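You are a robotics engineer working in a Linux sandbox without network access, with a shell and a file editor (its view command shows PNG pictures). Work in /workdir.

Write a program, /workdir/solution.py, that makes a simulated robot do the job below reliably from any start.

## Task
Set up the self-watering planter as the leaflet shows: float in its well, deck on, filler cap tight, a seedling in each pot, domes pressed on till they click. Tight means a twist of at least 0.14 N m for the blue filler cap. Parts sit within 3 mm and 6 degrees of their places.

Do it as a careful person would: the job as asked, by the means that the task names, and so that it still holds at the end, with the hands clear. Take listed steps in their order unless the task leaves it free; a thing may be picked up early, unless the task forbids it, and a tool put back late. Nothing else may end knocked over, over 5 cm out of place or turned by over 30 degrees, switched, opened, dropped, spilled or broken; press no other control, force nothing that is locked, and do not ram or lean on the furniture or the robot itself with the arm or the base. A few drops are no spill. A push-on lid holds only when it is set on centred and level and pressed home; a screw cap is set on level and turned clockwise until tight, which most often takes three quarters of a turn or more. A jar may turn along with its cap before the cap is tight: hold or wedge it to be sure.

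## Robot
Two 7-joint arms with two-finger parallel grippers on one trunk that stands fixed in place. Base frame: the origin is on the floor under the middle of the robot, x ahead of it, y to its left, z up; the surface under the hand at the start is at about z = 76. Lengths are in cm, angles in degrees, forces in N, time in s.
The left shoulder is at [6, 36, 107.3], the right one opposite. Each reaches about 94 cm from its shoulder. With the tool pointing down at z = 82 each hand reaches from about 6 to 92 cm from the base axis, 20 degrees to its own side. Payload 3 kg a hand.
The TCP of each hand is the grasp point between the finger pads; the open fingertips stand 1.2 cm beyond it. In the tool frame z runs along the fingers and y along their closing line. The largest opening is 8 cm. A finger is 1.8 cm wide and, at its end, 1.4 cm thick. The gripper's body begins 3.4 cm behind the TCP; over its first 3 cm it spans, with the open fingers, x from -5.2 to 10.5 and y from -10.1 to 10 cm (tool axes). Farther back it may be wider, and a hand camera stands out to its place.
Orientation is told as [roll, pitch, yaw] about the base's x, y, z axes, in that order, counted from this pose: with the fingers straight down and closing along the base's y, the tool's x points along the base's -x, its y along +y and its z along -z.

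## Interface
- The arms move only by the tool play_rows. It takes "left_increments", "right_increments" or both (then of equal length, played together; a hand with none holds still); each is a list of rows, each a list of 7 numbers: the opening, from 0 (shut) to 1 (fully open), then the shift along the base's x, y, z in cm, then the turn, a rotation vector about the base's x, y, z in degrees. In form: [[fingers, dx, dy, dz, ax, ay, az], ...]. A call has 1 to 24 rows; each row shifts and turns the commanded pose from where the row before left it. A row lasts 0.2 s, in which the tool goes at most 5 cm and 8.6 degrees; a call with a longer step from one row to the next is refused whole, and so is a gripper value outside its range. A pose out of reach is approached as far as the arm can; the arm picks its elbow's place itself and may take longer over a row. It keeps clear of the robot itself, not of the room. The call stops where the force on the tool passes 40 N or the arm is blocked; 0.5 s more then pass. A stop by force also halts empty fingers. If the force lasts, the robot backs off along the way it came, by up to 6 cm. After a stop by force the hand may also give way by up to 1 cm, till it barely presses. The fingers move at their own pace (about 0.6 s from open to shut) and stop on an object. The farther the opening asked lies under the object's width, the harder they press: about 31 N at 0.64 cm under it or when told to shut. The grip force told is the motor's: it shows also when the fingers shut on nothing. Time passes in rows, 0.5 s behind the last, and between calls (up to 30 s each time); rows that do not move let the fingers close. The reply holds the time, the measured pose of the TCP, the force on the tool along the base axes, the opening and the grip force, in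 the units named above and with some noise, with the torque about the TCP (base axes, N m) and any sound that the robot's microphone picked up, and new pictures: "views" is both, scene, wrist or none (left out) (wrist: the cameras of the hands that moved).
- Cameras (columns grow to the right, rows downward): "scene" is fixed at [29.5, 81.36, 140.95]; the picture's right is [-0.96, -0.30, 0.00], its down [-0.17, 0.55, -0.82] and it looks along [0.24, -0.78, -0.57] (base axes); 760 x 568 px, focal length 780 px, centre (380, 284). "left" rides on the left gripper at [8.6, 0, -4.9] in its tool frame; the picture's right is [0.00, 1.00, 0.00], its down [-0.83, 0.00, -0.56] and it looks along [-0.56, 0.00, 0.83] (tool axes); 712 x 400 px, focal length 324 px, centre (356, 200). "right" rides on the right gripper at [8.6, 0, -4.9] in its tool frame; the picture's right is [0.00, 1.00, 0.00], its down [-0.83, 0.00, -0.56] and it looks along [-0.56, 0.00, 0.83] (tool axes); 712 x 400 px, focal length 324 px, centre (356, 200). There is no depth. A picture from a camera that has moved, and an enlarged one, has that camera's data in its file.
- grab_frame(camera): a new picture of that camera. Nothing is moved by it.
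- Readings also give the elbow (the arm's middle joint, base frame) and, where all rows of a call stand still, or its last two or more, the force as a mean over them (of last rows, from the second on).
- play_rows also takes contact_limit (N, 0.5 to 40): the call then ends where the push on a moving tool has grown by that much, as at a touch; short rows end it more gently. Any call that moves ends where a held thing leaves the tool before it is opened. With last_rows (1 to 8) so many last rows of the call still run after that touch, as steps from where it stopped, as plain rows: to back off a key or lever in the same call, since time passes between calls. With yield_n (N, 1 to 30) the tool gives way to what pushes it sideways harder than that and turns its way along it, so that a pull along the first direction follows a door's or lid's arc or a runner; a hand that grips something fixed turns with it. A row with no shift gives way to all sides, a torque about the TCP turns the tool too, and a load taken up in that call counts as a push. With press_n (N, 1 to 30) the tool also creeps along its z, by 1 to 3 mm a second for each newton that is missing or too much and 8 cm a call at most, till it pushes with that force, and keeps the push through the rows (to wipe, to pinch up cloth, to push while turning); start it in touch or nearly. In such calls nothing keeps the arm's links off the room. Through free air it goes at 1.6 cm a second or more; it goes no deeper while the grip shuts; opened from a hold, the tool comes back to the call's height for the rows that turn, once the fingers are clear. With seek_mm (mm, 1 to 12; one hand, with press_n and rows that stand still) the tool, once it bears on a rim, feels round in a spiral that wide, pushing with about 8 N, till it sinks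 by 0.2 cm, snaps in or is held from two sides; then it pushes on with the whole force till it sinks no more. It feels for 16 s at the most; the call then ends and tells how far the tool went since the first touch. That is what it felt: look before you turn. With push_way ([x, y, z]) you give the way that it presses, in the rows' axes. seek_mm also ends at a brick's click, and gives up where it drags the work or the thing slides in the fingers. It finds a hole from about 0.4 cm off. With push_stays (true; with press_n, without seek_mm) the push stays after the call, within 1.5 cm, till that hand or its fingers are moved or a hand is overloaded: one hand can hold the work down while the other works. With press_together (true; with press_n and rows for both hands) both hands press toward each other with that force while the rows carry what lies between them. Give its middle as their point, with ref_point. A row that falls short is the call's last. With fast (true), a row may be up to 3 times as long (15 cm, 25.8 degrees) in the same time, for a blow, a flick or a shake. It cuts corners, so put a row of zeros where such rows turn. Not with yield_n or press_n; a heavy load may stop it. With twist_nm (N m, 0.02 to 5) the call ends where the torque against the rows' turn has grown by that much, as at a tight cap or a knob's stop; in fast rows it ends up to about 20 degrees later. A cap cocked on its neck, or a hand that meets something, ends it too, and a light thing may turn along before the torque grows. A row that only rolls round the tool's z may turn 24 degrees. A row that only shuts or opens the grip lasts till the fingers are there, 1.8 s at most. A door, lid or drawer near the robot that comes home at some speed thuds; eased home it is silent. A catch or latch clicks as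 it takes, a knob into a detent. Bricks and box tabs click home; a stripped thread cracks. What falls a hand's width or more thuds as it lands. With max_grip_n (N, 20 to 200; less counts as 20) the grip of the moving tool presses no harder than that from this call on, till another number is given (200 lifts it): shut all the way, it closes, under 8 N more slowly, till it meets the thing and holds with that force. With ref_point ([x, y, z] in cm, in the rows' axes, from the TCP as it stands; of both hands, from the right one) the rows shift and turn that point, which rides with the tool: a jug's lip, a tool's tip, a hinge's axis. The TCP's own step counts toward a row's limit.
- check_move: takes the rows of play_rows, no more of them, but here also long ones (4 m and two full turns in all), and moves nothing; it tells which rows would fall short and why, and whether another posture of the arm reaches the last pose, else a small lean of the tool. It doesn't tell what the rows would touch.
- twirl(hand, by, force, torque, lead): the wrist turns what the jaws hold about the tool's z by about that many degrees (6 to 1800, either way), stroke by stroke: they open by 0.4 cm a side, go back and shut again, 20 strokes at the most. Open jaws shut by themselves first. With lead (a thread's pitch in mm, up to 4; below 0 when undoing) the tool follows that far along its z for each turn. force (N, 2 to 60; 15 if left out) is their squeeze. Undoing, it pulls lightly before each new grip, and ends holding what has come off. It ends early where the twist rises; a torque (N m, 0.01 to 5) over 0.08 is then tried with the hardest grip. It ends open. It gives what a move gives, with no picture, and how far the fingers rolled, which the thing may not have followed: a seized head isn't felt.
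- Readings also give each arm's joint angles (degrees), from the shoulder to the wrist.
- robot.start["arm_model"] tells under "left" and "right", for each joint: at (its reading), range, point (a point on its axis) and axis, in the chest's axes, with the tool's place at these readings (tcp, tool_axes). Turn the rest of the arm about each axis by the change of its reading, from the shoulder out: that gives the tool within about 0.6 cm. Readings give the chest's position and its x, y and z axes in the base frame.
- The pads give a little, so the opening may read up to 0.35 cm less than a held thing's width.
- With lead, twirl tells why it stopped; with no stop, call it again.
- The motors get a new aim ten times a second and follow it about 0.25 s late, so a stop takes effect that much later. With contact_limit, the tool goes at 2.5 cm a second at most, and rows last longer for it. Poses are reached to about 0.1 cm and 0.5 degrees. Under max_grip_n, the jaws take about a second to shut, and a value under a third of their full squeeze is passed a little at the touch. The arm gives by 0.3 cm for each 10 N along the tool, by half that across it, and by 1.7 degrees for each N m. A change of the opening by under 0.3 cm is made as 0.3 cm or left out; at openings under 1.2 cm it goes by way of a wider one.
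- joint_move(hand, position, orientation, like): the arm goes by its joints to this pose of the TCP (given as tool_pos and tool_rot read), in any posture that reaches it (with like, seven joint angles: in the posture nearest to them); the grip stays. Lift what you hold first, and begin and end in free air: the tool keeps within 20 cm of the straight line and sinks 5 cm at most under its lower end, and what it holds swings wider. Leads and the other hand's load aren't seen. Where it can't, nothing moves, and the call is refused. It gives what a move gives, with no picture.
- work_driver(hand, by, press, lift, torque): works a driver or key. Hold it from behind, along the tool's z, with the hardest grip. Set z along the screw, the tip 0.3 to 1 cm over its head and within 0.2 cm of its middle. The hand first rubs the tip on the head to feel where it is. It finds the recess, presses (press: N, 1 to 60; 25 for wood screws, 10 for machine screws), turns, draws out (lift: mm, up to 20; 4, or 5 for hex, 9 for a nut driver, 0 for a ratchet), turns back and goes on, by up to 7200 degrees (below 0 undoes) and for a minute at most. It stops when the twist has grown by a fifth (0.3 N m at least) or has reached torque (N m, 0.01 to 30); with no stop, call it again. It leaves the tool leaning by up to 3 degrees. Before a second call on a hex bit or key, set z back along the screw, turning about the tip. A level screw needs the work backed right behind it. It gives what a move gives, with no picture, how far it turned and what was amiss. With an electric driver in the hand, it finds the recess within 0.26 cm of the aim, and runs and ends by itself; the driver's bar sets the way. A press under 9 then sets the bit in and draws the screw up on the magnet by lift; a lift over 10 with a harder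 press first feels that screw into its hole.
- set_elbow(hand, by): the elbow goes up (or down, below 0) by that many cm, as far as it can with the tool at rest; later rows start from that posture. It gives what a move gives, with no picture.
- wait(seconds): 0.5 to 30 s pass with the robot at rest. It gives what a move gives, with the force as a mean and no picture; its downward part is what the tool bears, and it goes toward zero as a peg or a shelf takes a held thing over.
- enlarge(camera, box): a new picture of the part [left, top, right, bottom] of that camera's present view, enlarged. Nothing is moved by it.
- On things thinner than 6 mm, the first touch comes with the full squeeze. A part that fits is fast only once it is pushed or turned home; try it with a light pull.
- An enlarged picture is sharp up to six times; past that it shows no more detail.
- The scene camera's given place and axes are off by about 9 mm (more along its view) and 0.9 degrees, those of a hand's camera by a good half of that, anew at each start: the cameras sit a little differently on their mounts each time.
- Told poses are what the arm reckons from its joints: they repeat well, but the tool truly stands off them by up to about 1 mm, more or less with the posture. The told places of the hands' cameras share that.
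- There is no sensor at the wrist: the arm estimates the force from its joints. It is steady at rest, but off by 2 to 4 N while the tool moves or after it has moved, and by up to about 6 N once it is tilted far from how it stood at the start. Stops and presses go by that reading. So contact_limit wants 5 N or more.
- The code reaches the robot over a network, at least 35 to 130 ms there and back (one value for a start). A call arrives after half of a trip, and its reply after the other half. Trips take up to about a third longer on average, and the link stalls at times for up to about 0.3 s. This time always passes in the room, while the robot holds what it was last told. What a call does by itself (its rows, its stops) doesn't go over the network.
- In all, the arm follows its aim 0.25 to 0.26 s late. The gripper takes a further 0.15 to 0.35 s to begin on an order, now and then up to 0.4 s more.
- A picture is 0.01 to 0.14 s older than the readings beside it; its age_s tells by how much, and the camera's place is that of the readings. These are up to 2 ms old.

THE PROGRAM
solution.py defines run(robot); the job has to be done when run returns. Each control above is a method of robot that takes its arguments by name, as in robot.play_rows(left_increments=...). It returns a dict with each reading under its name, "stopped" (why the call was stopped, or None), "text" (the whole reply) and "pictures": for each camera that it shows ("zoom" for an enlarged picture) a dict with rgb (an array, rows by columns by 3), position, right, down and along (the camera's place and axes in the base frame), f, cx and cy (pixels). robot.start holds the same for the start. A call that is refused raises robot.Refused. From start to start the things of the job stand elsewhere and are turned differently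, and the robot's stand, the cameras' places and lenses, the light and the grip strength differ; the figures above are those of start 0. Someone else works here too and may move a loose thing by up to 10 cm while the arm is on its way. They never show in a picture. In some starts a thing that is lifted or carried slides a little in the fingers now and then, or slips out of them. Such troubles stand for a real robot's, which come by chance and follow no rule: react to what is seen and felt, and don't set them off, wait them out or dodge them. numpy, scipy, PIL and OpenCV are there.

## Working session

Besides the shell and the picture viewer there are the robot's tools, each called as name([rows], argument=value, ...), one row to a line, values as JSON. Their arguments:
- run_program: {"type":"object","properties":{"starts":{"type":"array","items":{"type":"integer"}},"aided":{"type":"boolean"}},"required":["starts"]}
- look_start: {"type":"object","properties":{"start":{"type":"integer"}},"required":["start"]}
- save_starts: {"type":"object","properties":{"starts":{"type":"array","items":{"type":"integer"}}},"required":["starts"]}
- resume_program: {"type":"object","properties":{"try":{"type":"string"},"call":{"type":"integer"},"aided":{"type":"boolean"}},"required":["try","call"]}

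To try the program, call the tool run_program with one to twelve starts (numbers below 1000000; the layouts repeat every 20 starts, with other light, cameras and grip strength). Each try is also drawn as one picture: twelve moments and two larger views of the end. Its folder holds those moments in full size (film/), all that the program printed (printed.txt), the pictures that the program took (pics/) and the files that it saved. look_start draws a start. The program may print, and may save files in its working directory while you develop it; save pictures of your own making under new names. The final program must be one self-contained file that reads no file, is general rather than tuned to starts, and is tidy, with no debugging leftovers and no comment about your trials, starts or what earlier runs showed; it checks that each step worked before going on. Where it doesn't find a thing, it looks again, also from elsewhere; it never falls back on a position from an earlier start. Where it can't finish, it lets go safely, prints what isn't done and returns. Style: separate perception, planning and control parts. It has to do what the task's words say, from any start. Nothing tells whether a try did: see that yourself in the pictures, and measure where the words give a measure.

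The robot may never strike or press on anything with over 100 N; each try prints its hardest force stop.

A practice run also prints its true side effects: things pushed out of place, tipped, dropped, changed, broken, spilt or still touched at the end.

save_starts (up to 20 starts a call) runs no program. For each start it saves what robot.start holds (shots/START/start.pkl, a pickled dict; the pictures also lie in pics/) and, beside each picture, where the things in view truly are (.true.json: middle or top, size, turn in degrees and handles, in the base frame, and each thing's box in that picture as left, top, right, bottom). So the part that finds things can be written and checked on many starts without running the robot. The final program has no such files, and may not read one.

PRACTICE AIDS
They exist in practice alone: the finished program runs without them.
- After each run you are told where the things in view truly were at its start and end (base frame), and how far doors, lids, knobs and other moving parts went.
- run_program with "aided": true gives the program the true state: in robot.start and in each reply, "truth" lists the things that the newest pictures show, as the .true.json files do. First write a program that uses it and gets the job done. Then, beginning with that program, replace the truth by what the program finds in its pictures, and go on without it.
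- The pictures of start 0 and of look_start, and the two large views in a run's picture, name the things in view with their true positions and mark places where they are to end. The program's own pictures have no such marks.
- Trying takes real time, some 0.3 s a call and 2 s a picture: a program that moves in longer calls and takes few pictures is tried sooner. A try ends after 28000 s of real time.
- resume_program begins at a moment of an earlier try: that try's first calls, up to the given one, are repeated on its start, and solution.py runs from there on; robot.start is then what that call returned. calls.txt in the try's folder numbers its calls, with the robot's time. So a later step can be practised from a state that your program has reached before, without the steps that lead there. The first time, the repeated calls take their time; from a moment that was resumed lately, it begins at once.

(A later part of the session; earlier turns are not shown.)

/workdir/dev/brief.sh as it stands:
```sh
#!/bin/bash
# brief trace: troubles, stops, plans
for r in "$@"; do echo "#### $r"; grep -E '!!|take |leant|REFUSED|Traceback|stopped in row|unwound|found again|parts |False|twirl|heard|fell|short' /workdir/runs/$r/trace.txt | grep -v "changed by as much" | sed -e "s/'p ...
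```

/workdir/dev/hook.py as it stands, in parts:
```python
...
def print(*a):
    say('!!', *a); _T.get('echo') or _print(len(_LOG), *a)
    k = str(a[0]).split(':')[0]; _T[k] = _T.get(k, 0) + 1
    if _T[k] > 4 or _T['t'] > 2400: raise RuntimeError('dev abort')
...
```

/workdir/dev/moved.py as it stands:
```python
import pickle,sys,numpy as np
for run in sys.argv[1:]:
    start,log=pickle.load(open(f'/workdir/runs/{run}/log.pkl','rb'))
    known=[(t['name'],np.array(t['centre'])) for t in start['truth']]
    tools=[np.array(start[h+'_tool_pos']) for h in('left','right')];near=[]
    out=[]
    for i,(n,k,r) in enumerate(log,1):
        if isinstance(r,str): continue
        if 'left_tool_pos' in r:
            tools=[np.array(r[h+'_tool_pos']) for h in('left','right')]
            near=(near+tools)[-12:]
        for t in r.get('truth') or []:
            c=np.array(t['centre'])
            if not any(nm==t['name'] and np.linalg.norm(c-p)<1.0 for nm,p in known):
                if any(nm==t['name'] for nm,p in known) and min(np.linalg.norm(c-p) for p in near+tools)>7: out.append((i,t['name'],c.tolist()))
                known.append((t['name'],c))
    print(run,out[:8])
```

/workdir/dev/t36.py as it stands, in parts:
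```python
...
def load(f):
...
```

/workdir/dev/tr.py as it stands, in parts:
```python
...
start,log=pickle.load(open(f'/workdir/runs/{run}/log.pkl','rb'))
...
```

run_program(starts=[0,1,3,5,8,10,11,15], aided=true)

```text
start 0: the program ran to its end; ended at 1077 s after 651 calls; force stops 0; side effects: none; picture: runs/025_start0/film.png
truly, at the start (base frame, cm): white planter trough middle [51.3, 5.0, 80.0], turned -90.0 degrees; cork float middle [71.0, -14.3, 78.8], turned -167.0 degrees; green planter deck middle [62.3, 5.0, 79.3], turned -90.0 degrees; small clay pot middle [48.1, 32.7, 79.1], turned -141.0 degrees; basil seedling plug middle [48.1, 22.5, 80.4], turned -80.0 degrees; small clay pot middle [55.4, 33.2, 79.1], turned -166.0 degrees; basil seedling plug middle [56.5, 24.0, 80.4], turned -90.0 degrees; small clay pot middle [63.7, 31.2, 79.1], turned -90.0 degrees; basil seedling plug middle [62.3, 25.2, 80.4], turned 123.0 degrees; clear dome middle [49.3, -21.2, 79.4], turned -90.0 degrees; clear dome middle [63.6, -13.0, 79.4], turned 180.0 degrees; clear dome middle [56.2, -14.0, 79.4], turned 150.0 degrees; blue filler cap middle [70.7, -23.1, 76.7], turned -70.0 degrees; coffee pot middle [57.0, -36.3, 80.5], turned 90.0 degrees; potting work board middle [56.5, 5.0, 77.1], turned -90.0 degrees; planter leaflet middle [76.4, 25.6, 89.3], turned -90.0 degrees
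truly, at the end (base frame, cm): white planter trough middle [51.3, 4.9, 80.0], turned -90.0 degrees; green planter deck middle [51.3, 5.0, 83.4], turned -90.0 degrees; small clay pot middle [51.3, 13.8, 81.9], turned -126.0 degrees; basil seedling plug middle [51.2, 1.1, 83.6], turned 64.0 degrees; small clay pot middle [51.3, 7.4, 81.9], turned 178.0 degrees; basil seedling plug middle [51.2, 13.9, 83.6], turned -90.0 degrees; small clay pot middle [51.3, 1.0, 81.9], turned -62.0 degrees; basil seedling plug middle [51.4, 7.5, 83.6], turned 123.0 degrees; clear dome middle [51.3, 7.4, 86.3], turned -135.0 degrees; clear dome middle [51.3, 13.8, 86.3], turned 180.0 degrees; clear dome middle [51.3, 1.0, 86.3], turned 133.0 degrees; blue filler cap middle [51.3, -5.4, 84.1], turned -180.0 degrees; lighter trigger middle [51.6, 70.5, 78.8], slid to -0.0 (shut 0.0, open 0.3); music box lid middle [56.8, -73.0, 84.0], turned to -0.0 degrees (shut 0.0, open 100.0); coffee pot middle [57.0, -36.3, 80.5], turned 90.0 degrees; candle snuffer middle [57.7, 66.3, 78.2], turned -92.0 degrees
truly, parts that move: lighter trigger slides from 0 (shut) to 3 (open) mm: -0 at the start, -0 to -0 on the way, -0 at the end; music box lid turns from 0 (shut) to 100 (open) degrees: -0 at the start, -0 to -0 on the way, -0 at the end; soda stand head slides from 0 (shut) to 150 (open) mm: 0 at the start, 0 to 0 on the way, 0 at the end; coffee mill crank turns from 0 (shut) to 360 (open) degrees: 0 at the start, 0 to 0 on the way, 0 at the end; soda siphon stand gas button slides from 0 (shut) to 6 (open) mm: -0 at the start, -0 to -0 on the way, -0 at the end
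121 To put the float in its well: the float was dropped on purpose.
204 To screw the filler cap tight: the filler cap was dropped on purpose.
206 To screw the filler cap tight: the right arm finds no way.
208 To screw the filler cap tight: the right arm finds no way.
229 To screw the filler cap tight: the filler cap lies otherwise than planned for.
464 To put seedling 3 in: the seedling was dropped on purpose.
651 The planter is set up.
calls 651 pictures 147 sim 1077 real 2064 cpu 115

start 1: the program ran to its end; ended at 294 s after 198 calls; force stops 0; side effects: none; picture: runs/025_start1/film.png
truly, at the start (base frame, cm): white planter trough middle [51.3, -10.0, 80.0], turned -90.0 degrees; cork float middle [72.0, -14.1, 78.8], turned 16.0 degrees; green planter deck middle [62.3, -10.0, 79.3], turned -90.0 degrees; small clay pot middle [47.6, 16.7, 79.1], turned -144.0 degrees; basil seedling plug middle [49.3, 9.0, 80.4], turned -90.0 degrees; small clay pot middle [56.0, 19.7, 79.1], turned -81.0 degrees; basil seedling plug middle [54.7, 9.3, 80.4], turned 149.0 degrees; small clay pot middle [63.7, 16.2, 79.1], turned -90.0 degrees; basil seedling plug middle [63.7, 9.0, 80.4], turned -90.0 degrees; clear dome middle [44.8, -29.5, 79.0], turned -100.0 degrees; clear dome middle [70.2, -33.4, 78.3], turned -105.0 degrees; clear dome middle [60.2, -35.4, 79.4], turned -23.0 degrees; blue filler cap middle [53.4, -36.4, 77.8], turned 23.0 degrees; soda stand head middle [83.0, -18.0, 114.5], slid to 0.0 (shut 0.0, open 15.0); soda bottle middle [82.0, -31.0, 85.7], turned 90.0 degrees; planter leaflet middle [76.4, 10.6, 89.3], turned -90.0 degrees
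truly, at the end (base frame, cm): white planter trough middle [51.3, -10.0, 80.0], turned -90.0 degrees; cork float middle [51.3, -20.4, 80.7], turned 16.0 degrees; green planter deck middle [57.8, -10.1, 79.0], turned -90.0 degrees; small clay pot middle [47.6, 16.7, 79.1], turned -144.0 degrees; basil seedling plug middle [49.3, 9.0, 80.4], turned -90.0 degrees; small clay pot middle [56.0, 19.7, 79.1], turned -81.0 degrees; basil seedling plug middle [54.7, 9.3, 80.4], turned 149.0 degrees; small clay pot middle [63.7, 16.2, 79.1], turned -90.0 degrees; basil seedling plug middle [63.7, 9.0, 80.4], turned -90.0 degrees; clear dome middle [44.8, -29.5, 79.0], turned -100.0 degrees; clear dome middle [70.2, -33.4, 78.3], turned -105.0 degrees; clear dome middle [60.2, -35.4, 79.4], turned -23.0 degrees; blue filler cap middle [53.4, -36.4, 77.8], turned 23.0 degrees; soda stand head middle [82.5, -16.3, 114.1], slid to 0.36 (shut 0.0, open 15.0); soda siphon stand gas button middle [82.4, -16.2, 116.7], slid to -0.0 (shut 0.0, open 0.6); soda siphon stand middle [85.6, -16.6, 98.0], turned -97.0 degrees
truly, parts that move: soda stand head slides from 0 (shut) to 150 (open) mm: 0 at the start, 0 to 3.6 on the way, 3.6 at the end; lighter trigger slides from 0 (shut) to 3 (open) mm: -0 at the start, -0 to -0 on the way, -0 at the end; coffee mill crank turns from 0 (shut) to 360 (open) degrees: 0 at the start, 0 to 0 on the way, 0 at the end; soda siphon stand gas button slides from 0 (shut) to 6 (open) mm: -0 at the start, -0 to -0 on the way, -0 at the end
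146 To put the deck on: the deck was dropped on purpose.
159 To put the deck on: no deck can be grasped.
172 To put the deck on: no deck can be grasped.
185 To put the deck on: no deck can be grasped.
198 To put the deck on: no deck can be grasped.
dev abort
calls 198 pictures 62 sim 294 real 389 cpu 48

start 3: the program ran to its end; ended at 952 s after 365 calls; force stops 0; side effects: none; picture: runs/025_start3/film.png
truly, at the start (base frame, cm): white planter trough middle [56.1, -10.3, 80.0], turned -90.0 degrees; cork float middle [74.8, -14.1, 78.8], turned 162.0 degrees; green planter deck middle [67.1, -10.2, 79.3], turned -90.0 degrees; small clay pot middle [53.2, 18.3, 79.1], turned -19.0 degrees; basil seedling plug middle [54.0, 8.7, 80.4], turned -90.0 degrees; small clay pot middle [61.1, 16.0, 79.1], turned -90.0 degrees; basil seedling plug middle [61.2, 8.8, 80.4], turned -90.0 degrees; small clay pot middle [68.3, 16.0, 79.1], turned -90.0 degrees; basil seedling plug middle [68.4, 8.8, 80.4], turned -90.0 degrees; clear dome middle [56.1, -32.5, 79.4], turned -23.0 degrees; clear dome middle [64.6, -31.8, 79.4], turned -121.0 degrees; clear dome middle [73.9, -33.8, 78.9], turned -160.0 degrees; blue filler cap middle [73.8, -22.3, 76.7], turned 101.0 degrees; planter leaflet middle [81.4, 10.6, 89.3], turned -90.0 degrees; potting work board middle [61.3, -10.2, 77.1], turned -90.0 degrees; coffee pot middle [62.0, -51.3, 80.5], turned 90.0 degrees
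truly, at the end (base frame, cm): white planter trough middle [56.3, -10.4, 80.0], turned -90.0 degrees; cork float middle [56.3, -20.8, 80.7], turned -153.0 degrees; green planter deck middle [56.3, -10.5, 81.8], turned -90.0 degrees; small clay pot middle [53.5, 18.2, 79.1], turned -19.0 degrees; basil seedling plug middle [54.2, 8.6, 80.4], turned -90.0 degrees; small clay pot middle [61.4, 15.8, 79.1], turned -90.0 degrees; basil seedling plug middle [61.4, 8.6, 80.4], turned -90.0 degrees; small clay pot middle [68.6, 15.8, 79.1], turned -90.0 degrees; basil seedling plug middle [68.6, 8.6, 80.4], turned -90.0 degrees; clear dome middle [56.2, -32.6, 79.4], turned -23.0 degrees; clear dome middle [64.7, -32.0, 79.4], turned -121.0 degrees; clear dome middle [74.1, -33.9, 78.9], turned -159.0 degrees; blue filler cap middle [56.0, -21.1, 83.6], turned 147.0 degrees; potting work board middle [61.5, -10.4, 77.1], turned -90.0 degrees; soda bottle middle [87.0, -31.0, 85.7], turned 90.0 degrees; coffee pot middle [62.0, -51.3, 80.5], turned 90.0 degrees
truly, parts that move: lighter trigger slides from 0 (shut) to 3 (open) mm: -0 at the start, -0 to -0 on the way, -0 at the end; soda stand head slides from 0 (shut) to 150 (open) mm: 0 at the start, 0 to 0 on the way, 0 at the end; coffee mill crank turns from 0 (shut) to 360 (open) degrees: 0 at the start, 0 to 0 on the way, 0 at the end
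147 To put the deck on: the deck was dropped on purpose.
208 To screw the filler cap tight: the filler cap does not sit as it should.
248 To screw the filler cap tight: the filler cap does not sit as it should.
316 To screw the filler cap tight: the cap did not go down tight.
347 To screw the filler cap tight: the filler cap does not sit as it should.
365 To screw the filler cap tight: the filler cap is no longer as it was seen.
dev abort
calls 365 pictures 92 sim 952 real 3733 cpu 59

start 5: the program ran to its end; ended at 755 s after 428 calls; force stops 0; side effects: none; picture: runs/025_start5/film.png
truly, at the start (base frame, cm): white planter trough middle [61.3, 10.0, 80.0], turned -90.0 degrees; cork float middle [80.6, -6.2, 78.8], turned 119.0 degrees; green planter deck middle [72.3, 10.0, 79.3], turned -90.0 degrees; small clay pot middle [52.7, 31.7, 78.0], turned -82.0 degrees; basil seedling plug middle [60.4, 26.6, 80.4], turned -96.0 degrees; small clay pot middle [66.5, 36.2, 79.1], turned -90.0 degrees; basil seedling plug middle [66.9, 30.6, 80.4], turned 11.0 degrees; small clay pot middle [73.7, 36.2, 79.1], turned -90.0 degrees; basil seedling plug middle [73.7, 29.0, 80.4], turned -90.0 degrees; clear dome middle [54.7, -20.6, 78.9], turned -110.0 degrees; clear dome middle [67.0, -12.1, 79.4], turned -10.0 degrees; clear dome middle [73.4, -6.8, 79.4], turned -85.0 degrees; blue filler cap middle [78.5, 2.0, 76.7], turned 92.0 degrees; soda stand head middle [93.0, 2.0, 114.5], slid to 0.0 (shut 0.0, open 15.0); soda siphon stand gas button middle [93.0, 2.0, 117.0], slid to -0.0 (shut 0.0, open 0.6); coffee pot middle [67.0, -31.3, 80.5], turned 90.0 degrees
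truly, at the end (base frame, cm): white planter trough middle [61.3, 10.1, 80.0], turned -90.0 degrees; green planter deck middle [61.3, 10.1, 83.4], turned -91.0 degrees; small clay pot middle [61.3, 12.5, 81.9], turned -157.0 degrees; basil seedling plug middle [60.5, 26.6, 80.4], turned -96.0 degrees; small clay pot middle [61.4, 18.9, 81.9], turned -49.0 degrees; basil seedling plug middle [67.0, 30.6, 80.4], turned 11.0 degrees; small clay pot middle [68.1, 5.5, 79.1], turned 146.0 degrees; basil seedling plug middle [73.8, 29.0, 80.4], turned -90.0 degrees; clear dome middle [54.8, -20.7, 78.9], turned -110.0 degrees; clear dome middle [67.1, -12.1, 79.4], turned -10.0 degrees; clear dome middle [73.5, -6.8, 79.4], turned -85.0 degrees; blue filler cap middle [61.1, -0.3, 84.1], turned -118.0 degrees; potting work board middle [66.6, 10.0, 77.1], turned -90.0 degrees; planter leaflet middle [86.4, 30.6, 89.3], turned -90.0 degrees; soda stand head middle [93.0, 2.0, 114.5], slid to 0.0 (shut 0.0, open 15.0); soda siphon stand gas button middle [93.0, 2.0, 117.0], slid to -0.0 (shut 0.0, open 0.6)
truly, parts that move: soda stand head slides from 0 (shut) to 150 (open) mm: 0 at the start, 0 to 0 on the way, 0 at the end; soda siphon stand gas button slides from 0 (shut) to 6 (open) mm: -0 at the start, -0 to -0 on the way, -0 at the end; lighter trigger slides from 0 (shut) to 3 (open) mm: -0 at the start, -0 to -0 on the way, -0 at the end; music box lid turns from 0 (shut) to 100 (open) degrees: -0 at the start, -0 to -0 on the way, -0 at the end; coffee mill crank turns from 0 (shut) to 360 (open) degrees: 0 at the start, 0 to 0 on the way, 0 at the end
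121 To put the float in its well: the float was dropped on purpose.
168 To put the float in its well: the float slipped out of the fingers.
280 To put pot 1 in: the pot slipped out of the fingers.
333 To put pot 2 in: the pot was dropped on purpose.
392 To put pot 3 in: no pot can be grasped.
401 To put pot 3 in: no pot can be grasped.
410 To put pot 3 in: no pot can be grasped.
419 To put pot 3 in: no pot can be grasped.
428 To put pot 3 in: no pot can be grasped.
dev abort
calls 428 pictures 111 sim 755 real 1635 cpu 110

start 8: the program ran to its end; ended at 327 s after 216 calls; force stops 0; side effects: none; picture: runs/025_start8/film.png
truly, at the start (base frame, cm): white planter trough middle [61.3, 10.0, 80.0], turned -90.0 degrees; cork float middle [81.1, -8.5, 78.8], turned 33.0 degrees; green planter deck middle [72.3, 10.0, 79.3], turned -90.0 degrees; small clay pot middle [54.8, 40.7, 78.0], turned 60.0 degrees; basil seedling plug middle [58.6, 26.7, 80.4], turned 96.0 degrees; small clay pot middle [63.0, 37.8, 79.1], turned 115.0 degrees; basil seedling plug middle [66.5, 29.0, 80.4], turned -90.0 degrees; small clay pot middle [73.7, 36.2, 79.1], turned -90.0 degrees; basil seedling plug middle [73.7, 29.0, 80.4], turned -90.0 degrees; clear dome middle [59.3, -16.2, 79.4], turned -90.0 degrees; clear dome middle [66.5, -16.2, 79.4], turned -90.0 degrees; clear dome middle [81.4, -14.9, 78.3], turned -58.0 degrees; blue filler cap middle [68.9, -6.5, 77.8], turned 54.0 degrees; coffee pot middle [67.0, -31.3, 80.5], turned 90.0 degrees; potting work board middle [66.5, 10.0, 77.1], turned -90.0 degrees; soda bottle middle [92.0, -11.0, 85.7], turned 90.0 degrees
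truly, at the end (base frame, cm): white planter trough middle [61.3, 10.0, 80.0], turned -90.0 degrees; green planter deck middle [60.9, 10.0, 82.9], turned -90.0 degrees; small clay pot middle [54.8, 40.7, 78.0], turned 60.0 degrees; basil seedling plug middle [58.6, 26.7, 80.4], turned 96.0 degrees; small clay pot middle [63.0, 37.8, 79.1], turned 115.0 degrees; basil seedling plug middle [66.5, 29.0, 80.4], turned -90.0 degrees; small clay pot middle [73.7, 36.2, 79.1], turned -90.0 degrees; basil seedling plug middle [73.7, 29.0, 80.4], turned -90.0 degrees; clear dome middle [59.3, -16.2, 79.4], turned -90.0 degrees; clear dome middle [66.5, -16.2, 79.4], turned -90.0 degrees; clear dome middle [81.4, -14.9, 78.3], turned -58.0 degrees; blue filler cap middle [68.9, -6.5, 77.8], turned 54.0 degrees; potting work board middle [66.5, 10.0, 77.1], turned -90.0 degrees; planter leaflet middle [86.4, 30.6, 89.3], turned -90.0 degrees; soda bottle middle [92.0, -11.0, 85.7], turned 90.0 degrees; music box lid middle [66.8, -68.0, 84.0], turned to -0.0 degrees (shut 0.0, open 100.0)
truly, parts that move: music box lid turns from 0 (shut) to 100 (open) degrees: -0 at the start, -0 to -0 on the way, -0 at the end; soda stand head slides from 0 (shut) to 150 (open) mm: 0 at the start, 0 to 0 on the way, 0 at the end; coffee mill crank turns from 0 (shut) to 360 (open) degrees: 0 at the start, 0 to 0 on the way, 0 at the end
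149 To put the deck on: the deck was dropped on purpose.
165 To put the deck on: a dome is no longer where it was seen.
182 To put the deck on: a dome is no longer where it was seen.
199 To put the deck on: a dome is no longer where it was seen.
216 To put the deck on: a dome is no longer where it was seen.
dev abort
calls 216 pictures 63 sim 327 real 413 cpu 48

start 10: the program ran to its end; ended at 894 s after 578 calls; force stops 0; side effects: none; picture: runs/025_start10/film.png
truly, at the start (base frame, cm): white planter trough middle [66.3, -10.0, 80.0], turned -90.0 degrees; cork float middle [74.1, -39.5, 79.9], turned 2.0 degrees; green planter deck middle [77.3, -10.0, 79.3], turned -90.0 degrees; small clay pot middle [62.7, 18.4, 79.1], turned -127.0 degrees; basil seedling plug middle [62.8, 11.8, 80.4], turned -93.0 degrees; small clay pot middle [71.5, 16.2, 79.1], turned -90.0 degrees; basil seedling plug middle [73.4, 8.5, 80.4], turned -50.0 degrees; small clay pot middle [77.7, 19.1, 79.1], turned 12.0 degrees; basil seedling plug middle [78.7, 9.0, 80.4], turned -90.0 degrees; clear dome middle [65.3, -34.7, 79.4], turned 92.0 degrees; clear dome middle [86.9, -25.2, 78.3], turned -81.0 degrees; clear dome middle [74.2, -32.9, 79.4], turned 159.0 degrees; blue filler cap middle [67.0, -28.8, 77.8], turned -90.0 degrees; planter leaflet middle [91.4, 10.6, 89.3], turned -90.0 degrees; candle snuffer middle [72.7, 51.3, 78.2], turned -92.0 degrees; lighter trigger middle [66.6, 55.5, 78.8], slid to -0.0 (shut 0.0, open 0.3)
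truly, at the end (base frame, cm): white planter trough middle [66.4, -10.0, 80.0], turned -90.0 degrees; green planter deck middle [66.4, -10.0, 83.4], turned -90.0 degrees; small clay pot middle [66.5, -7.6, 81.9], turned -112.0 degrees; basil seedling plug middle [66.3, -7.5, 83.6], turned -93.0 degrees; small clay pot middle [66.4, -1.2, 81.9], turned -75.0 degrees; basil seedling plug middle [66.3, -14.1, 83.6], turned -63.0 degrees; small clay pot middle [66.4, -14.0, 81.9], turned 42.0 degrees; basil seedling plug middle [66.3, -1.2, 83.6], turned -90.0 degrees; clear dome middle [66.4, -1.2, 86.3], turned 108.0 degrees; clear dome middle [66.4, -14.0, 86.3], turned -52.0 degrees; clear dome middle [66.5, -7.6, 86.3], turned -155.0 degrees; blue filler cap middle [66.4, -20.4, 84.1], turned -179.0 degrees; lighter trigger middle [66.6, 55.5, 78.8], slid to -0.0 (shut 0.0, open 0.3); candle lighter middle [66.3, 54.1, 77.2], turned -100.0 degrees
truly, parts that move: lighter trigger slides from 0 (shut) to 3 (open) mm: -0 at the start, -0 to -0 on the way, -0 at the end; soda stand head slides from 0 (shut) to 150 (open) mm: 0 at the start, 0 to 0 on the way, 0 at the end; soda siphon stand gas button slides from 0 (shut) to 6 (open) mm: -0 at the start, -0 to -0 on the way, -0 at the end; coffee mill crank turns from 0 (shut) to 360 (open) degrees: 0 at the start, 0 to 0 on the way, 0 at the end
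121 To put the float in its well: the float was dropped on purpose.
358 To put seedling 1 in: the seedling was dropped on purpose.
422 To put seedling 2 in: the seedling does not sit as it should.
450 To put seedling 3 in: the seedling was dropped on purpose.
578 The planter is set up.
calls 578 pictures 137 sim 894 real 1818 cpu 81

start 11: the program ran to its end; ended at 1278 s after 762 calls; force stops 0; side effects: none; picture: runs/025_start11/film.png
truly, at the start (base frame, cm): white planter trough middle [61.3, -5.0, 80.0], turned -90.0 degrees; cork float middle [75.0, -24.3, 79.9], turned -109.0 degrees; green planter deck middle [72.3, -5.0, 79.3], turned -90.0 degrees; small clay pot middle [58.0, 23.2, 79.1], turned 127.0 degrees; basil seedling plug middle [51.3, 13.7, 77.6], turned -110.0 degrees; small clay pot middle [66.8, 23.8, 79.1], turned 65.0 degrees; basil seedling plug middle [63.2, 12.8, 80.4], turned 64.0 degrees; small clay pot middle [73.7, 21.2, 79.1], turned -90.0 degrees; basil seedling plug middle [73.7, 14.0, 80.4], turned -90.0 degrees; clear dome middle [57.7, -35.7, 79.0], turned -93.0 degrees; clear dome middle [64.9, -25.2, 79.4], turned 88.0 degrees; clear dome middle [80.9, -28.6, 78.3], turned -67.0 degrees; blue filler cap middle [82.0, -22.2, 76.7], turned -84.0 degrees; potting work board middle [66.5, -5.0, 77.1], turned -90.0 degrees; coffee pot middle [67.0, -46.3, 80.5], turned 90.0 degrees; planter leaflet middle [86.4, 15.6, 89.3], turned -90.0 degrees
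truly, at the end (base frame, cm): white planter trough middle [61.4, -5.0, 80.0], turned -90.0 degrees; green planter deck middle [61.3, -5.0, 83.4], turned -90.0 degrees; small clay pot middle [61.3, 3.8, 81.9], turned 127.0 degrees; basil seedling plug middle [61.2, -8.9, 83.6], turned -58.0 degrees; small clay pot middle [61.3, -2.5, 81.9], turned 64.0 degrees; basil seedling plug middle [61.2, -2.5, 83.6], turned 79.0 degrees; small clay pot middle [61.2, -8.9, 81.9], turned -132.0 degrees; basil seedling plug middle [61.3, 3.7, 83.6], turned -90.0 degrees; clear dome middle [61.3, 3.8, 86.3], turned -79.0 degrees; clear dome middle [61.2, -8.9, 86.3], turned -179.0 degrees; clear dome middle [61.3, -2.5, 86.3], turned -11.0 degrees; blue filler cap middle [61.3, -15.4, 84.1], turned -64.0 degrees; lighter trigger middle [61.5, 60.6, 78.8], slid to -0.0 (shut 0.0, open 0.3); candle lighter middle [61.3, 59.1, 77.2], turned -100.0 degrees; coffee pot middle [67.0, -46.3, 80.5], turned 90.0 degrees; candle snuffer middle [67.7, 56.3, 78.2], turned -92.0 degrees
truly, parts that move: lighter trigger slides from 0 (shut) to 3 (open) mm: -0 at the start, -0 to -0 on the way, -0 at the end; soda siphon stand gas button slides from 0 (shut) to 6 (open) mm: -0 at the start, -0 to -0 on the way, -0 at the end; soda stand head slides from 0 (shut) to 150 (open) mm: 0 at the start, 0 to 0 on the way, 0 at the end; coffee mill crank turns from 0 (shut) to 360 (open) degrees: 0 at the start, 0 to 0 on the way, 0 at the end
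171 To screw the filler cap tight: the filler cap was dropped on purpose.
302 To put pot 3 in: the pot slipped out of the fingers.
331 To put pot 3 in: the pot was dropped on purpose.
346 To put pot 3 in: the pot is no longer as it was seen.
464 To put seedling 1 in: the seedling does not sit as it should.
572 To press dome 1 on: the dome was dropped on purpose.
762 The planter is set up.
calls 762 pictures 174 sim 1278 real 2265 cpu 134

start 15: the program ran to its end; ended at 1194 s after 714 calls; force stops 0; side effects: none; picture: runs/025_start15/film.png
truly, at the start (base frame, cm): white planter trough middle [61.3, -10.0, 80.0], turned -90.0 degrees; cork float middle [81.6, -29.2, 78.8], turned 88.0 degrees; green planter deck middle [72.3, -10.0, 79.3], turned -90.0 degrees; small clay pot middle [56.9, 17.2, 79.1], turned 52.0 degrees; basil seedling plug middle [51.4, 5.9, 77.6], turned -89.0 degrees; small clay pot middle [66.5, 16.2, 79.1], turned -90.0 degrees; basil seedling plug middle [66.5, 9.0, 80.4], turned -90.0 degrees; small clay pot middle [73.7, 16.2, 79.1], turned -90.0 degrees; basil seedling plug middle [73.7, 9.0, 80.4], turned -90.0 degrees; clear dome middle [49.4, -30.6, 78.3], turned 16.0 degrees; clear dome middle [64.1, -37.6, 79.4], turned -52.0 degrees; clear dome middle [78.9, -34.5, 78.3], turned -98.0 degrees; blue filler cap middle [80.3, -23.5, 76.7], turned -154.0 degrees; planter leaflet middle [86.4, 10.6, 89.3], turned -90.0 degrees; potting work board middle [66.5, -10.0, 77.1], turned -90.0 degrees; coffee pot middle [67.0, -51.3, 80.5], turned 90.0 degrees
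truly, at the end (base frame, cm): white planter trough middle [61.5, -10.2, 80.0], turned -90.0 degrees; green planter deck middle [61.4, -10.1, 83.4], turned -90.0 degrees; small clay pot middle [61.4, -14.1, 81.9], turned -142.0 degrees; basil seedling plug middle [61.3, -14.1, 83.6], turned -135.0 degrees; small clay pot middle [61.5, -1.3, 81.9], turned -60.0 degrees; basil seedling plug middle [61.5, -7.8, 83.6], turned -108.0 degrees; small clay pot middle [61.5, -7.8, 81.9], turned -136.0 degrees; basil seedling plug middle [61.5, -1.4, 83.6], turned -90.0 degrees; clear dome middle [61.4, -14.1, 86.3], turned -172.0 degrees; clear dome middle [61.5, -7.8, 86.3], turned -173.0 degrees; clear dome middle [61.5, -1.3, 86.3], turned -97.0 degrees; blue filler cap middle [61.4, -20.5, 84.1], turned -138.0 degrees; lighter trigger middle [61.5, 55.6, 78.8], slid to -0.0 (shut 0.0, open 0.3); candle lighter middle [61.3, 54.1, 77.2], turned -100.0 degrees; coffee pot middle [67.0, -51.3, 80.5], turned 90.0 degrees
truly, parts that move: lighter trigger slides from 0 (shut) to 3 (open) mm: -0 at the start, -0 to -0 on the way, -0 at the end; soda stand head slides from 0 (shut) to 150 (open) mm: 0 at the start, 0 to 0 on the way, 0 at the end; coffee mill crank turns from 0 (shut) to 360 (open) degrees: 0 at the start, 0 to 0 on the way, 0 at the end; soda siphon stand gas button slides from 0 (shut) to 6 (open) mm: -0 at the start, -0 to -0 on the way, -0 at the end
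230 To put pot 1 in: the pot was dropped on purpose.
232 To put pot 1 in: the left arm finds no way.
468 To put seedling 3 in: the seedling slipped out of the fingers.
499 To put seedling 3 in: the seedling was dropped on purpose.
657 To press dome 3 on: the dome was dropped on purpose.
714 The planter is set up.
calls 714 pictures 163 sim 1194 real 2145 cpu 116
```

```bash
cd /workdir && W=200 dev/brief.sh 025_start1 025_start8 025_start3 | grep -v "parts "; grep -h dropped runs/025_*/trace.txt | grep -v '!!'; python dev/moved.py 025_start1
```

```text
#### 025_start1
  114 102 take right float w0.8 cost 11.3 [ 72.1 -14.2  81.5] y75 l[19. -5.] -> [ 51.3 -20.4  77.9] tilt 0>0
  179 127 take right deck w2.2 cost 5.8 [ 62.3 -10.8  79.7] y0 l[ 0. -0.] -> [ 51.3 -10.   82.4] tilt 0>0
  203 146 !! To put the deck on: the deck was dropped on purpose.
  221 159   found again deck s0.74 m0.74 n28 [ 57.93 -10.15  78.96] -90  err[ 0.13 -0.05 -0.04] tilt 16.6/16 yaw-0.0
  221 159 !! To put the deck on: no deck can be grasped.
  245 172   found again deck s0.74 m0.74 n28 [ 57.9  -10.14  78.98] -90  err[ 0.1  -0.04 -0.02] tilt 16.4/16 yaw0.0
  245 172 !! To put the deck on: no deck can be grasped.
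  270 185   found again deck s0.74 m0.73 n28 [ 57.91 -10.13  78.97] -90  err[ 0.11 -0.03 -0.03] tilt 16.5/16 yaw0.0
  270 185 !! To put the deck on: no deck can be grasped.
  294 198   found again deck s0.75 m0.74 n28 [ 57.91 -10.15  78.96] -90  err[ 0.11 -0.05 -0.04] tilt 16.4/16 yaw0.0
  294 198 !! To put the deck on: no deck can be grasped.
  294 198 Traceback (most recent call last):
Traceback (most recent call last):
#### 025_start8
  112 102 take right float w0.8 cost 6.7 [80.9 -8.6 81.5] y0 l[ -0. -30.] -> [61.3 -0.4 77.9] tilt 0>0
  174 127 take left deck w2.2 cost 5.8 [72.3  9.1 79.6] y0 l[-0. -0.] -> [61.2 10.  82.4] tilt 0>0
  184 130   unwound right [ -8. -41. -21. 152. -15.  67. -18.]
  210 149 !! To put the deck on: the deck was dropped on purpose.
  228 162   found again deck s0.52 m0.47 n116 [61.15  9.84 82.4 ] -89  err[ 0.25 -0.16 -0.5 ] tilt 23.0/33 yaw0.9
  228 162 take left deck w2.2 cost 3.7 [61.4  9.  82. ] y2 l[ -3. -23.] -> [61.2 10.  82.4] tilt 23>0
  246 165 !! To put the deck on: a dome is no longer where it was seen.
  264 177 take left deck w2.2 cost 3.7 [61.4  9.  82. ] y2 l[ -3. -23.] -> [61.2 10.  82.4] tilt 23>0
  273 182 !! To put the deck on: a dome is no longer where it was seen.
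  291 194 take left deck w2.2 cost 3.7 [61.4  9.  82. ] y2 l[ -3. -23.] -> [61.2 10.  82.4] tilt 23>0
  300 199 !! To put the deck on: a dome is no longer where it was seen.
  318 211 take left deck w2.2 cost 3.7 [61.4  9.  82. ] y2 l[ -3. -23.] -> [61.2 10.  82.4] tilt 23>0
  327 216 !! To put the deck on: a dome is no longer where it was seen.
  327 216 Traceback (most recent call last):
Traceback (most recent call last):
#### 025_start3
  112 102 take right float w0.8 cost 5.7 [ 74.7 -14.   81.5] y15 l[  5. -19.] -> [ 56.1 -20.6  77.9] tilt 0>0
  180 128 take right deck w2.2 cost 5.8 [ 67.1 -11.   79.6] y0 l[-0. -0.] -> [ 56.1 -10.3  82.4] tilt 0>0
  204 147 !! To put the deck on: the deck was dropped on purpose.
  221 160   found again deck s0.72 m0.69 n28 [65.42 -9.91 79.48] -81  err[0.02 0.09 1.58] tilt 1.5/178 yaw-0.5
  221 160 take right deck w2.2 cost 6.9 [ 65.5 -10.7  79.8] y9 l[-2. -0.] -> [ 56.1 -10.3  82.4] tilt 2>0
  255 183 take right filler cap w3.3 cost 4.6 [ 73.8 -22.2  77.8] y0 l[ -0. -10.] -> [ 56.1 -20.6  84. ] tilt 0>0
  287 208   seen_in filler cap False [(0.52, 0.46, [0.02, -0.0, -0.62], 0.1), (0.75, 0.71, [0.05, -0.08, -0.91], 2.1)]
  287 208 !! To screw the filler cap tight: the filler cap does not sit as it should.
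  360 239    twirl  fingers rolled: 360.0 / strokes: 4 [56.0, -20.64, 84.21] [-2.2, 0.7, 0.8]
  391 240    twirl  fingers rolled: 360.0 / strokes: 4 [55.99, -20.85, 84.34] [-2.1, 2.5, 0.6]
  422 241    twirl  fingers rolled: 360.0 / strokes: 4 [55.91, -20.85, 84.37] [-0.4, 3.5, -0.3]
  453 242    twirl  fingers rolled: 360.0 / strokes: 4 [55.76, -20.91, 84.6] [-1.3, 2.2, 0.8]
  485 243    twirl  fingers rolled: 360.0 / strokes: 4 [55.65, -20.79, 84.69] [-1.6, 2.2, 1.5]
  490 248   seen_in filler cap False [(0.45, 0.41, [0.05, 0.0, -0.3], 0.1), (0.55, 0.51, [0.19, -0.11, -0.54], 7.9)]
  490 248 !! To screw the filler cap tight: the filler cap does not sit as it should.
  505 259   seen_in filler cap False [(0.3, 0.23, [0.06, -0.01, -0.62], 0.1), (0.79, 0.76, [0.13, -0.33, -0.97], 2.6)]
  505 259 take right filler cap w3.3 cost 0.5 [ 55.9 -21.1  84.7] y-65 l[-4. -2.] -> [ 56.3 -20.7  84. ] tilt 4>0
  606 307    twirl  fingers rolled: 360.0 / strokes: 4 [56.31, -20.8, 84.42] [-1.1, 1.6, 1.3]
  637 308    twirl  fingers rolled: 360.0 / strokes: 4 [56.15, -20.81, 84.5] [-0.3, 1.3, 0.9]
  668 309    twirl  fingers rolled: 360.0 / strokes: 4 [56.1, -20.89, 84.41] [-0.9, 0.9, -0.9]
  699 310    twirl  fingers rolled: 360.0 / strokes: 4 [56.05, -20.92, 84.38] [0.2, 1.1, -0.3]
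  730 311    twirl  fingers rolled: 360.0 / strokes: 4 [55.92, -21.02, 84.42] [-1.5, 3.3, -0.6]
  736 316 !! To screw the filler cap tight: the cap did not go down tight.
  794 338    twirl  fingers rolled: 360.0 / strokes: 4 [56.4, -21.05, 84.33] [-1.1, 0.6, 0.3]
  825 339    twirl  fingers rolled: 360.0 / strokes: 4 [56.33, -20.98, 84.51] [-0.6, 1.3, 2.1]
  856 340    twirl  fingers rolled: 360.0 / strokes: 4 [56.26, -21.07, 84.57] [-1.0, 1.9, 2.0]
  888 341    twirl  fingers rolled: 360.0 / strokes: 4 [56.06, -21.08, 84.57] [-1.0, 1.5, 0.1]
  919 342    twirl  fingers rolled: 360.0 / strokes: 4 [56.03, -21.09, 84.64] [-1.1, 0.2, 0.0]
  924 347   seen_in filler cap False [(0.42, 0.37, [0.08, 0.02, -0.31], 0.0), (0.55, 0.51, [0.21, -0.41, -0.31], 3.4)]
  924 347 !! To screw the filler cap tight: the filler cap does not sit as it should.
  940 358   seen_in filler cap False [(0.31, 0.24, [0.09, -0.11, -0.64], 0.0), (0.76, 0.71, [0.27, -0.33, -0.98], 3.0)]
  940 358 take right filler cap w3.3 cost 2.5 [ 55.8 -21.2  84.6] y38 l[ 3. -3.] -> [ 56.3 -20.8  84. ] tilt 14>0
  952 365 !! To screw the filler cap tight: the filler cap is no longer as it was seen.
  952 365 Traceback (most recent call last):
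Traceback (most recent call last):
025_start1 [(104, 'soda siphon stand', [85.6, -16.6, 98.0]), (129, 'planter leaflet', [76.4, 12.1, 89.3]), (152, 'soda stand head', [82.5, -16.3, 114.1])]
```

View /workdir/runs/025_start1/film.png

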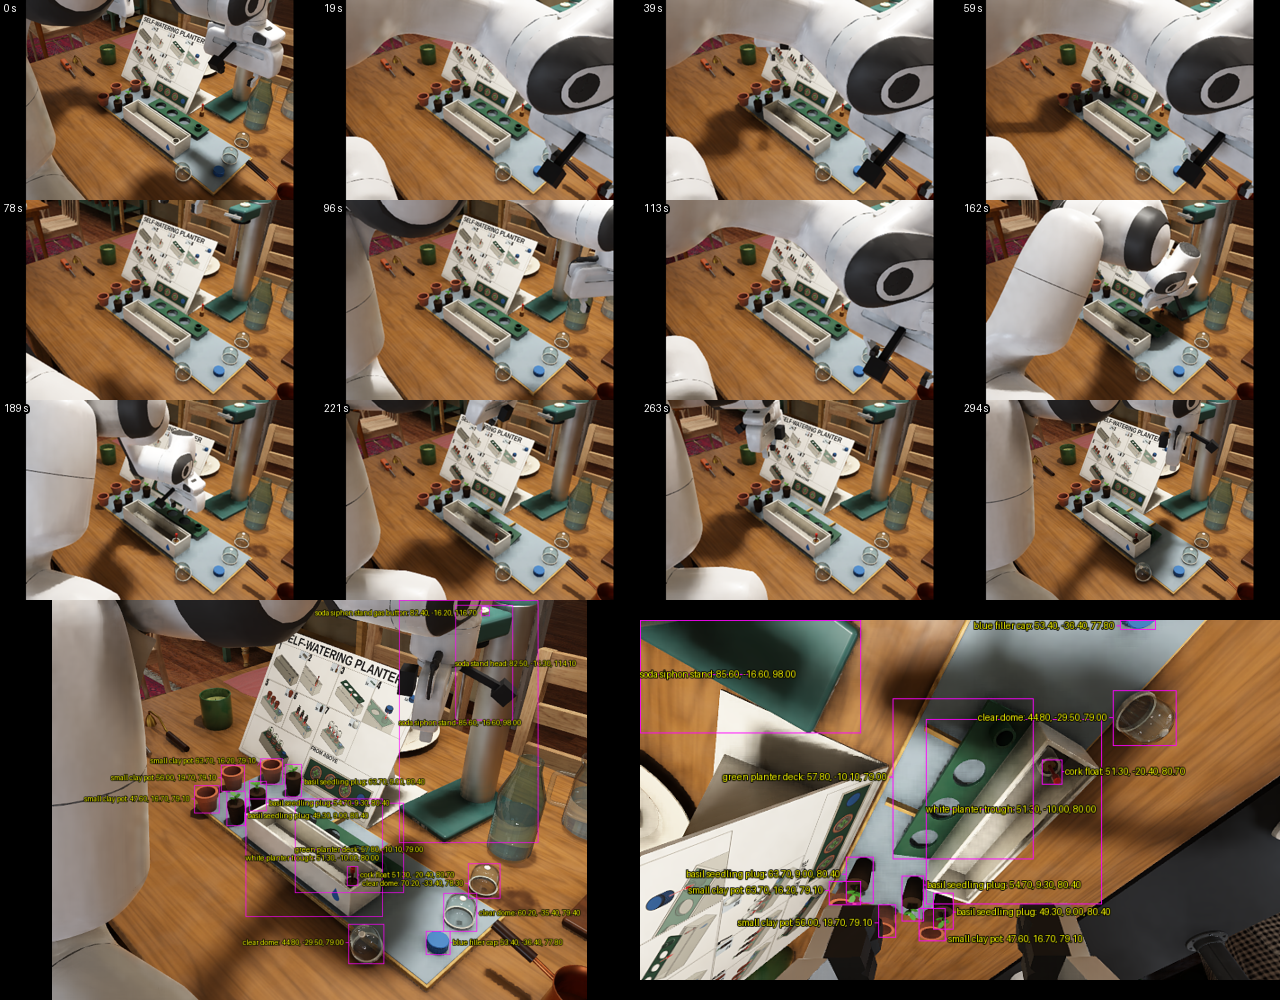

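```bash
cd /workdir && cat dev/moved.py; cat dev/tr.py; python - <<'EOF'
import pickle,numpy as np
st,L=pickle.load(open('runs/025_start1/log.pkl','rb'))
for i,(n,k,r) in enumerate(L[:130]):
    if isinstance(r,str): continue
    t=[(q['name'][:18],q['centre'],q['yaw']) for q in r.get('truth') or [] if 'soda s' in q['name'] and 'button' not in q['name'] or 'leaflet' in q['name']]
    if i>52 and n!='check_move': print(i+1,n,r.get('time_s'),r.get('right_tool_pos'),r.get('right_tool_rot'),r.get('right_contact_force'),r.get('right_elbow'),t if n!='play_rows' else '', 'LEANT' if 'leant' in r['text'] else '')
EOF
```

```text
import pickle,sys,numpy as np
for run in sys.argv[1:]:
    start,log=pickle.load(open(f'/workdir/runs/{run}/log.pkl','rb'))
    known=[(t['name'],np.array(t['centre'])) for t in start['truth']]
    tools=[np.array(start[h+'_tool_pos']) for h in('left','right')];near=[]
    out=[]
    for i,(n,k,r) in enumerate(log,1):
        if isinstance(r,str): continue
        if 'left_tool_pos' in r:
            tools=[np.array(r[h+'_tool_pos']) for h in('left','right')]
            near=(near+tools)[-12:]
        for t in r.get('truth') or []:
            c=np.array(t['centre'])
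            if not any(nm==t['name'] and np.linalg.norm(c-p)<1.0 for nm,p in known):
                if any(nm==t['name'] for nm,p in known) and min(np.linalg.norm(c-p) for p in near+tools)>7: out.append((i,t['name'],c.tolist()))
                known.append((t['name'],c))
    print(run,out[:8])
import pickle,sys,numpy as np
run,a,b,h=sys.argv[1],int(sys.argv[2]),int(sys.argv[3]),sys.argv[4]
names=sys.argv[5:]
start,log=pickle.load(open(f'/workdir/runs/{run}/log.pkl','rb'))
truth=None
for i,(n,k,r) in enumerate(log,1):
    if isinstance(r,str): continue
    if r.get('truth'): truth=r['truth']
    if a<=i<=b and h+'_tool_pos' in r:
        p=np.array(r[h+'_tool_pos']);s=''
        for nm in names:
            c=[t for t in truth if nm in t['name']]
            if c:
                d=min(c,key=lambda t:np.linalg.norm(np.array(t['centre'])-p)); s+=f" |{nm} {d['centre']} t{d['tilt']}"
        print(i,n[:5],p,r[h+'_tool_rot'],r[h+'_opening'],r[h+'_contact_force'],s)Traceback (most recent call last):
  File "<stdin>", line 5, in <module>
KeyError: 'yaw'
```

```bash
cd /workdir && python - <<'EOF'
import pickle,numpy as np
st,L=pickle.load(open('runs/025_start1/log.pkl','rb'))
for i,(n,k,r) in enumerate(L[:118]):
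    if isinstance(r,str): continue
    t=[(q['name'][5:18],q['centre']) for q in r.get('truth') or [] if 'soda s' in q['name'] and 'button' not in q['name'] or 'leaflet' in q['name']]
    if i>82 and n!='check_move': print(i+1,n,r.get('time_s'),r.get('right_tool_pos'),r.get('right_tool_rot'),r.get('right_contact_force'),t if n!='play_rows' else '', 'LEANT' if 'leant' in r['text'] else '')
EOF
python dev/moved.py $(ls runs | grep -E '^02[0-5]') | cut -c1-250 | grep -E "soda|leaflet|coffee|bottle"
```

```text
85 play_rows 93.2 [52.26, -25.61, 102.6] [-0.1, 4.9, 44.7] [-0.2, -0.2, 0.3]  
86 grab_frame None None None None [] 
87 enlarge None None None None [] 
89 play_rows 95.7 [59.9, -46.39, 104.38] [-0.1, 5.0, 55.2] [0.6, -0.1, 0.4]  
90 grab_frame None None None None [] 
92 play_rows 99.0 [59.79, -40.86, 101.97] [-0.1, 15.2, 0.1] [0.0, 1.3, -0.2]  
93 grab_frame None None None None [] 
95 play_rows 101.1 [45.95, -30.91, 102.19] [0.1, 19.7, 0.0] [-0.6, -0.1, 0.1]  
96 grab_frame None None None None [] 
98 play_rows 106.6 [65.89, -28.59, 102.19] [-1.6, 20.9, 139.5] [0.3, -0.4, -0.8]  
99 play_rows 107.8 [66.71, -28.54, 102.17] [0.1, 22.1, 145.2] [-0.6, -0.9, -0.3]  
100 grab_frame None None None None [('siphon stand', [86.3, -18.0, 98.0])] 
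101 play_rows 113.2 [36.29, -53.11, 107.8] [-0.3, -0.6, 5.2] [-0.4, 0.9, -0.9]  
102 play_rows 114.3 [35.09, -54.02, 108.1] [0.0, 0.3, -0.2] [-0.1, -0.5, -0.5]  
104 play_rows 148.2 [71.27, -17.14, 89.91] [0.1, -20.2, 74.9] [-1.7, 0.3, -0.2]  
105 grab_frame None None None None [('siphon stand', [85.6, -16.6, 98.0])] 
106 enlarge None None None None [('siphon stand', [85.6, -16.6, 98.0])] 
107 play_rows 149.9 [71.26, -17.13, 89.93] [0.1, -20.2, 74.9] [-1.6, 0.3, -0.1]  
108 play_rows 153.1 [71.65, -15.31, 84.74] [-0.2, -19.5, 75.0] [-0.7, -0.1, -0.2]  
109 enlarge None None None None [('siphon stand', [85.6, -16.6, 98.0])] 
110 play_rows 154.5 [71.72, -15.35, 84.8] [0.1, -20.2, 75.4] [-0.6, 0.3, -0.4]  
111 play_rows 156.9 [71.99, -14.23, 81.43] [0.0, -20.2, 74.9] [-1.2, 0.0, 0.5]  
112 play_rows 157.8 [72.04, -14.16, 81.54] [0.0, -20.2, 74.9] [-1.5, 0.0, -0.1]  
113 play_rows 158.8 [71.98, -14.22, 81.4] [-0.2, -19.5, 75.0] [-1.4, -0.1, -0.5]  
114 play_rows 159.8 [72.05, -14.16, 81.55] [0.0, -20.2, 74.9] [-0.7, -0.9, -0.3]  
115 play_rows 161.7 [72.05, -14.16, 81.56] [0.0, -20.2, 74.9] [-0.8, -0.9, -0.2]  
116 play_rows 163.7 [72.05, -14.19, 85.06] [0.0, -20.2, 74.9] [-0.2, 0.5, -1.3]  
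118 play_rows 166.3 [51.33, -20.49, 91.05] [0.0, -20.2, 74.9] [-0.9, 0.1, -1.2]  
020_start12 [(109, 'coffee pot', [72.1, -37.5, 80.4])]
025_start1 [(104, 'soda siphon stand', [85.6, -16.6, 98.0]), (129, 'planter leaflet', [76.4, 12.1, 89.3]), (152, 'soda stand head', [82.5, -16.3, 114.1])]
025_start10 [(139, 'coffee pot', [72.6, -50.5, 80.2]), (448, 'basil seedling plug', [66.2, -14.1, 83.6])]
```

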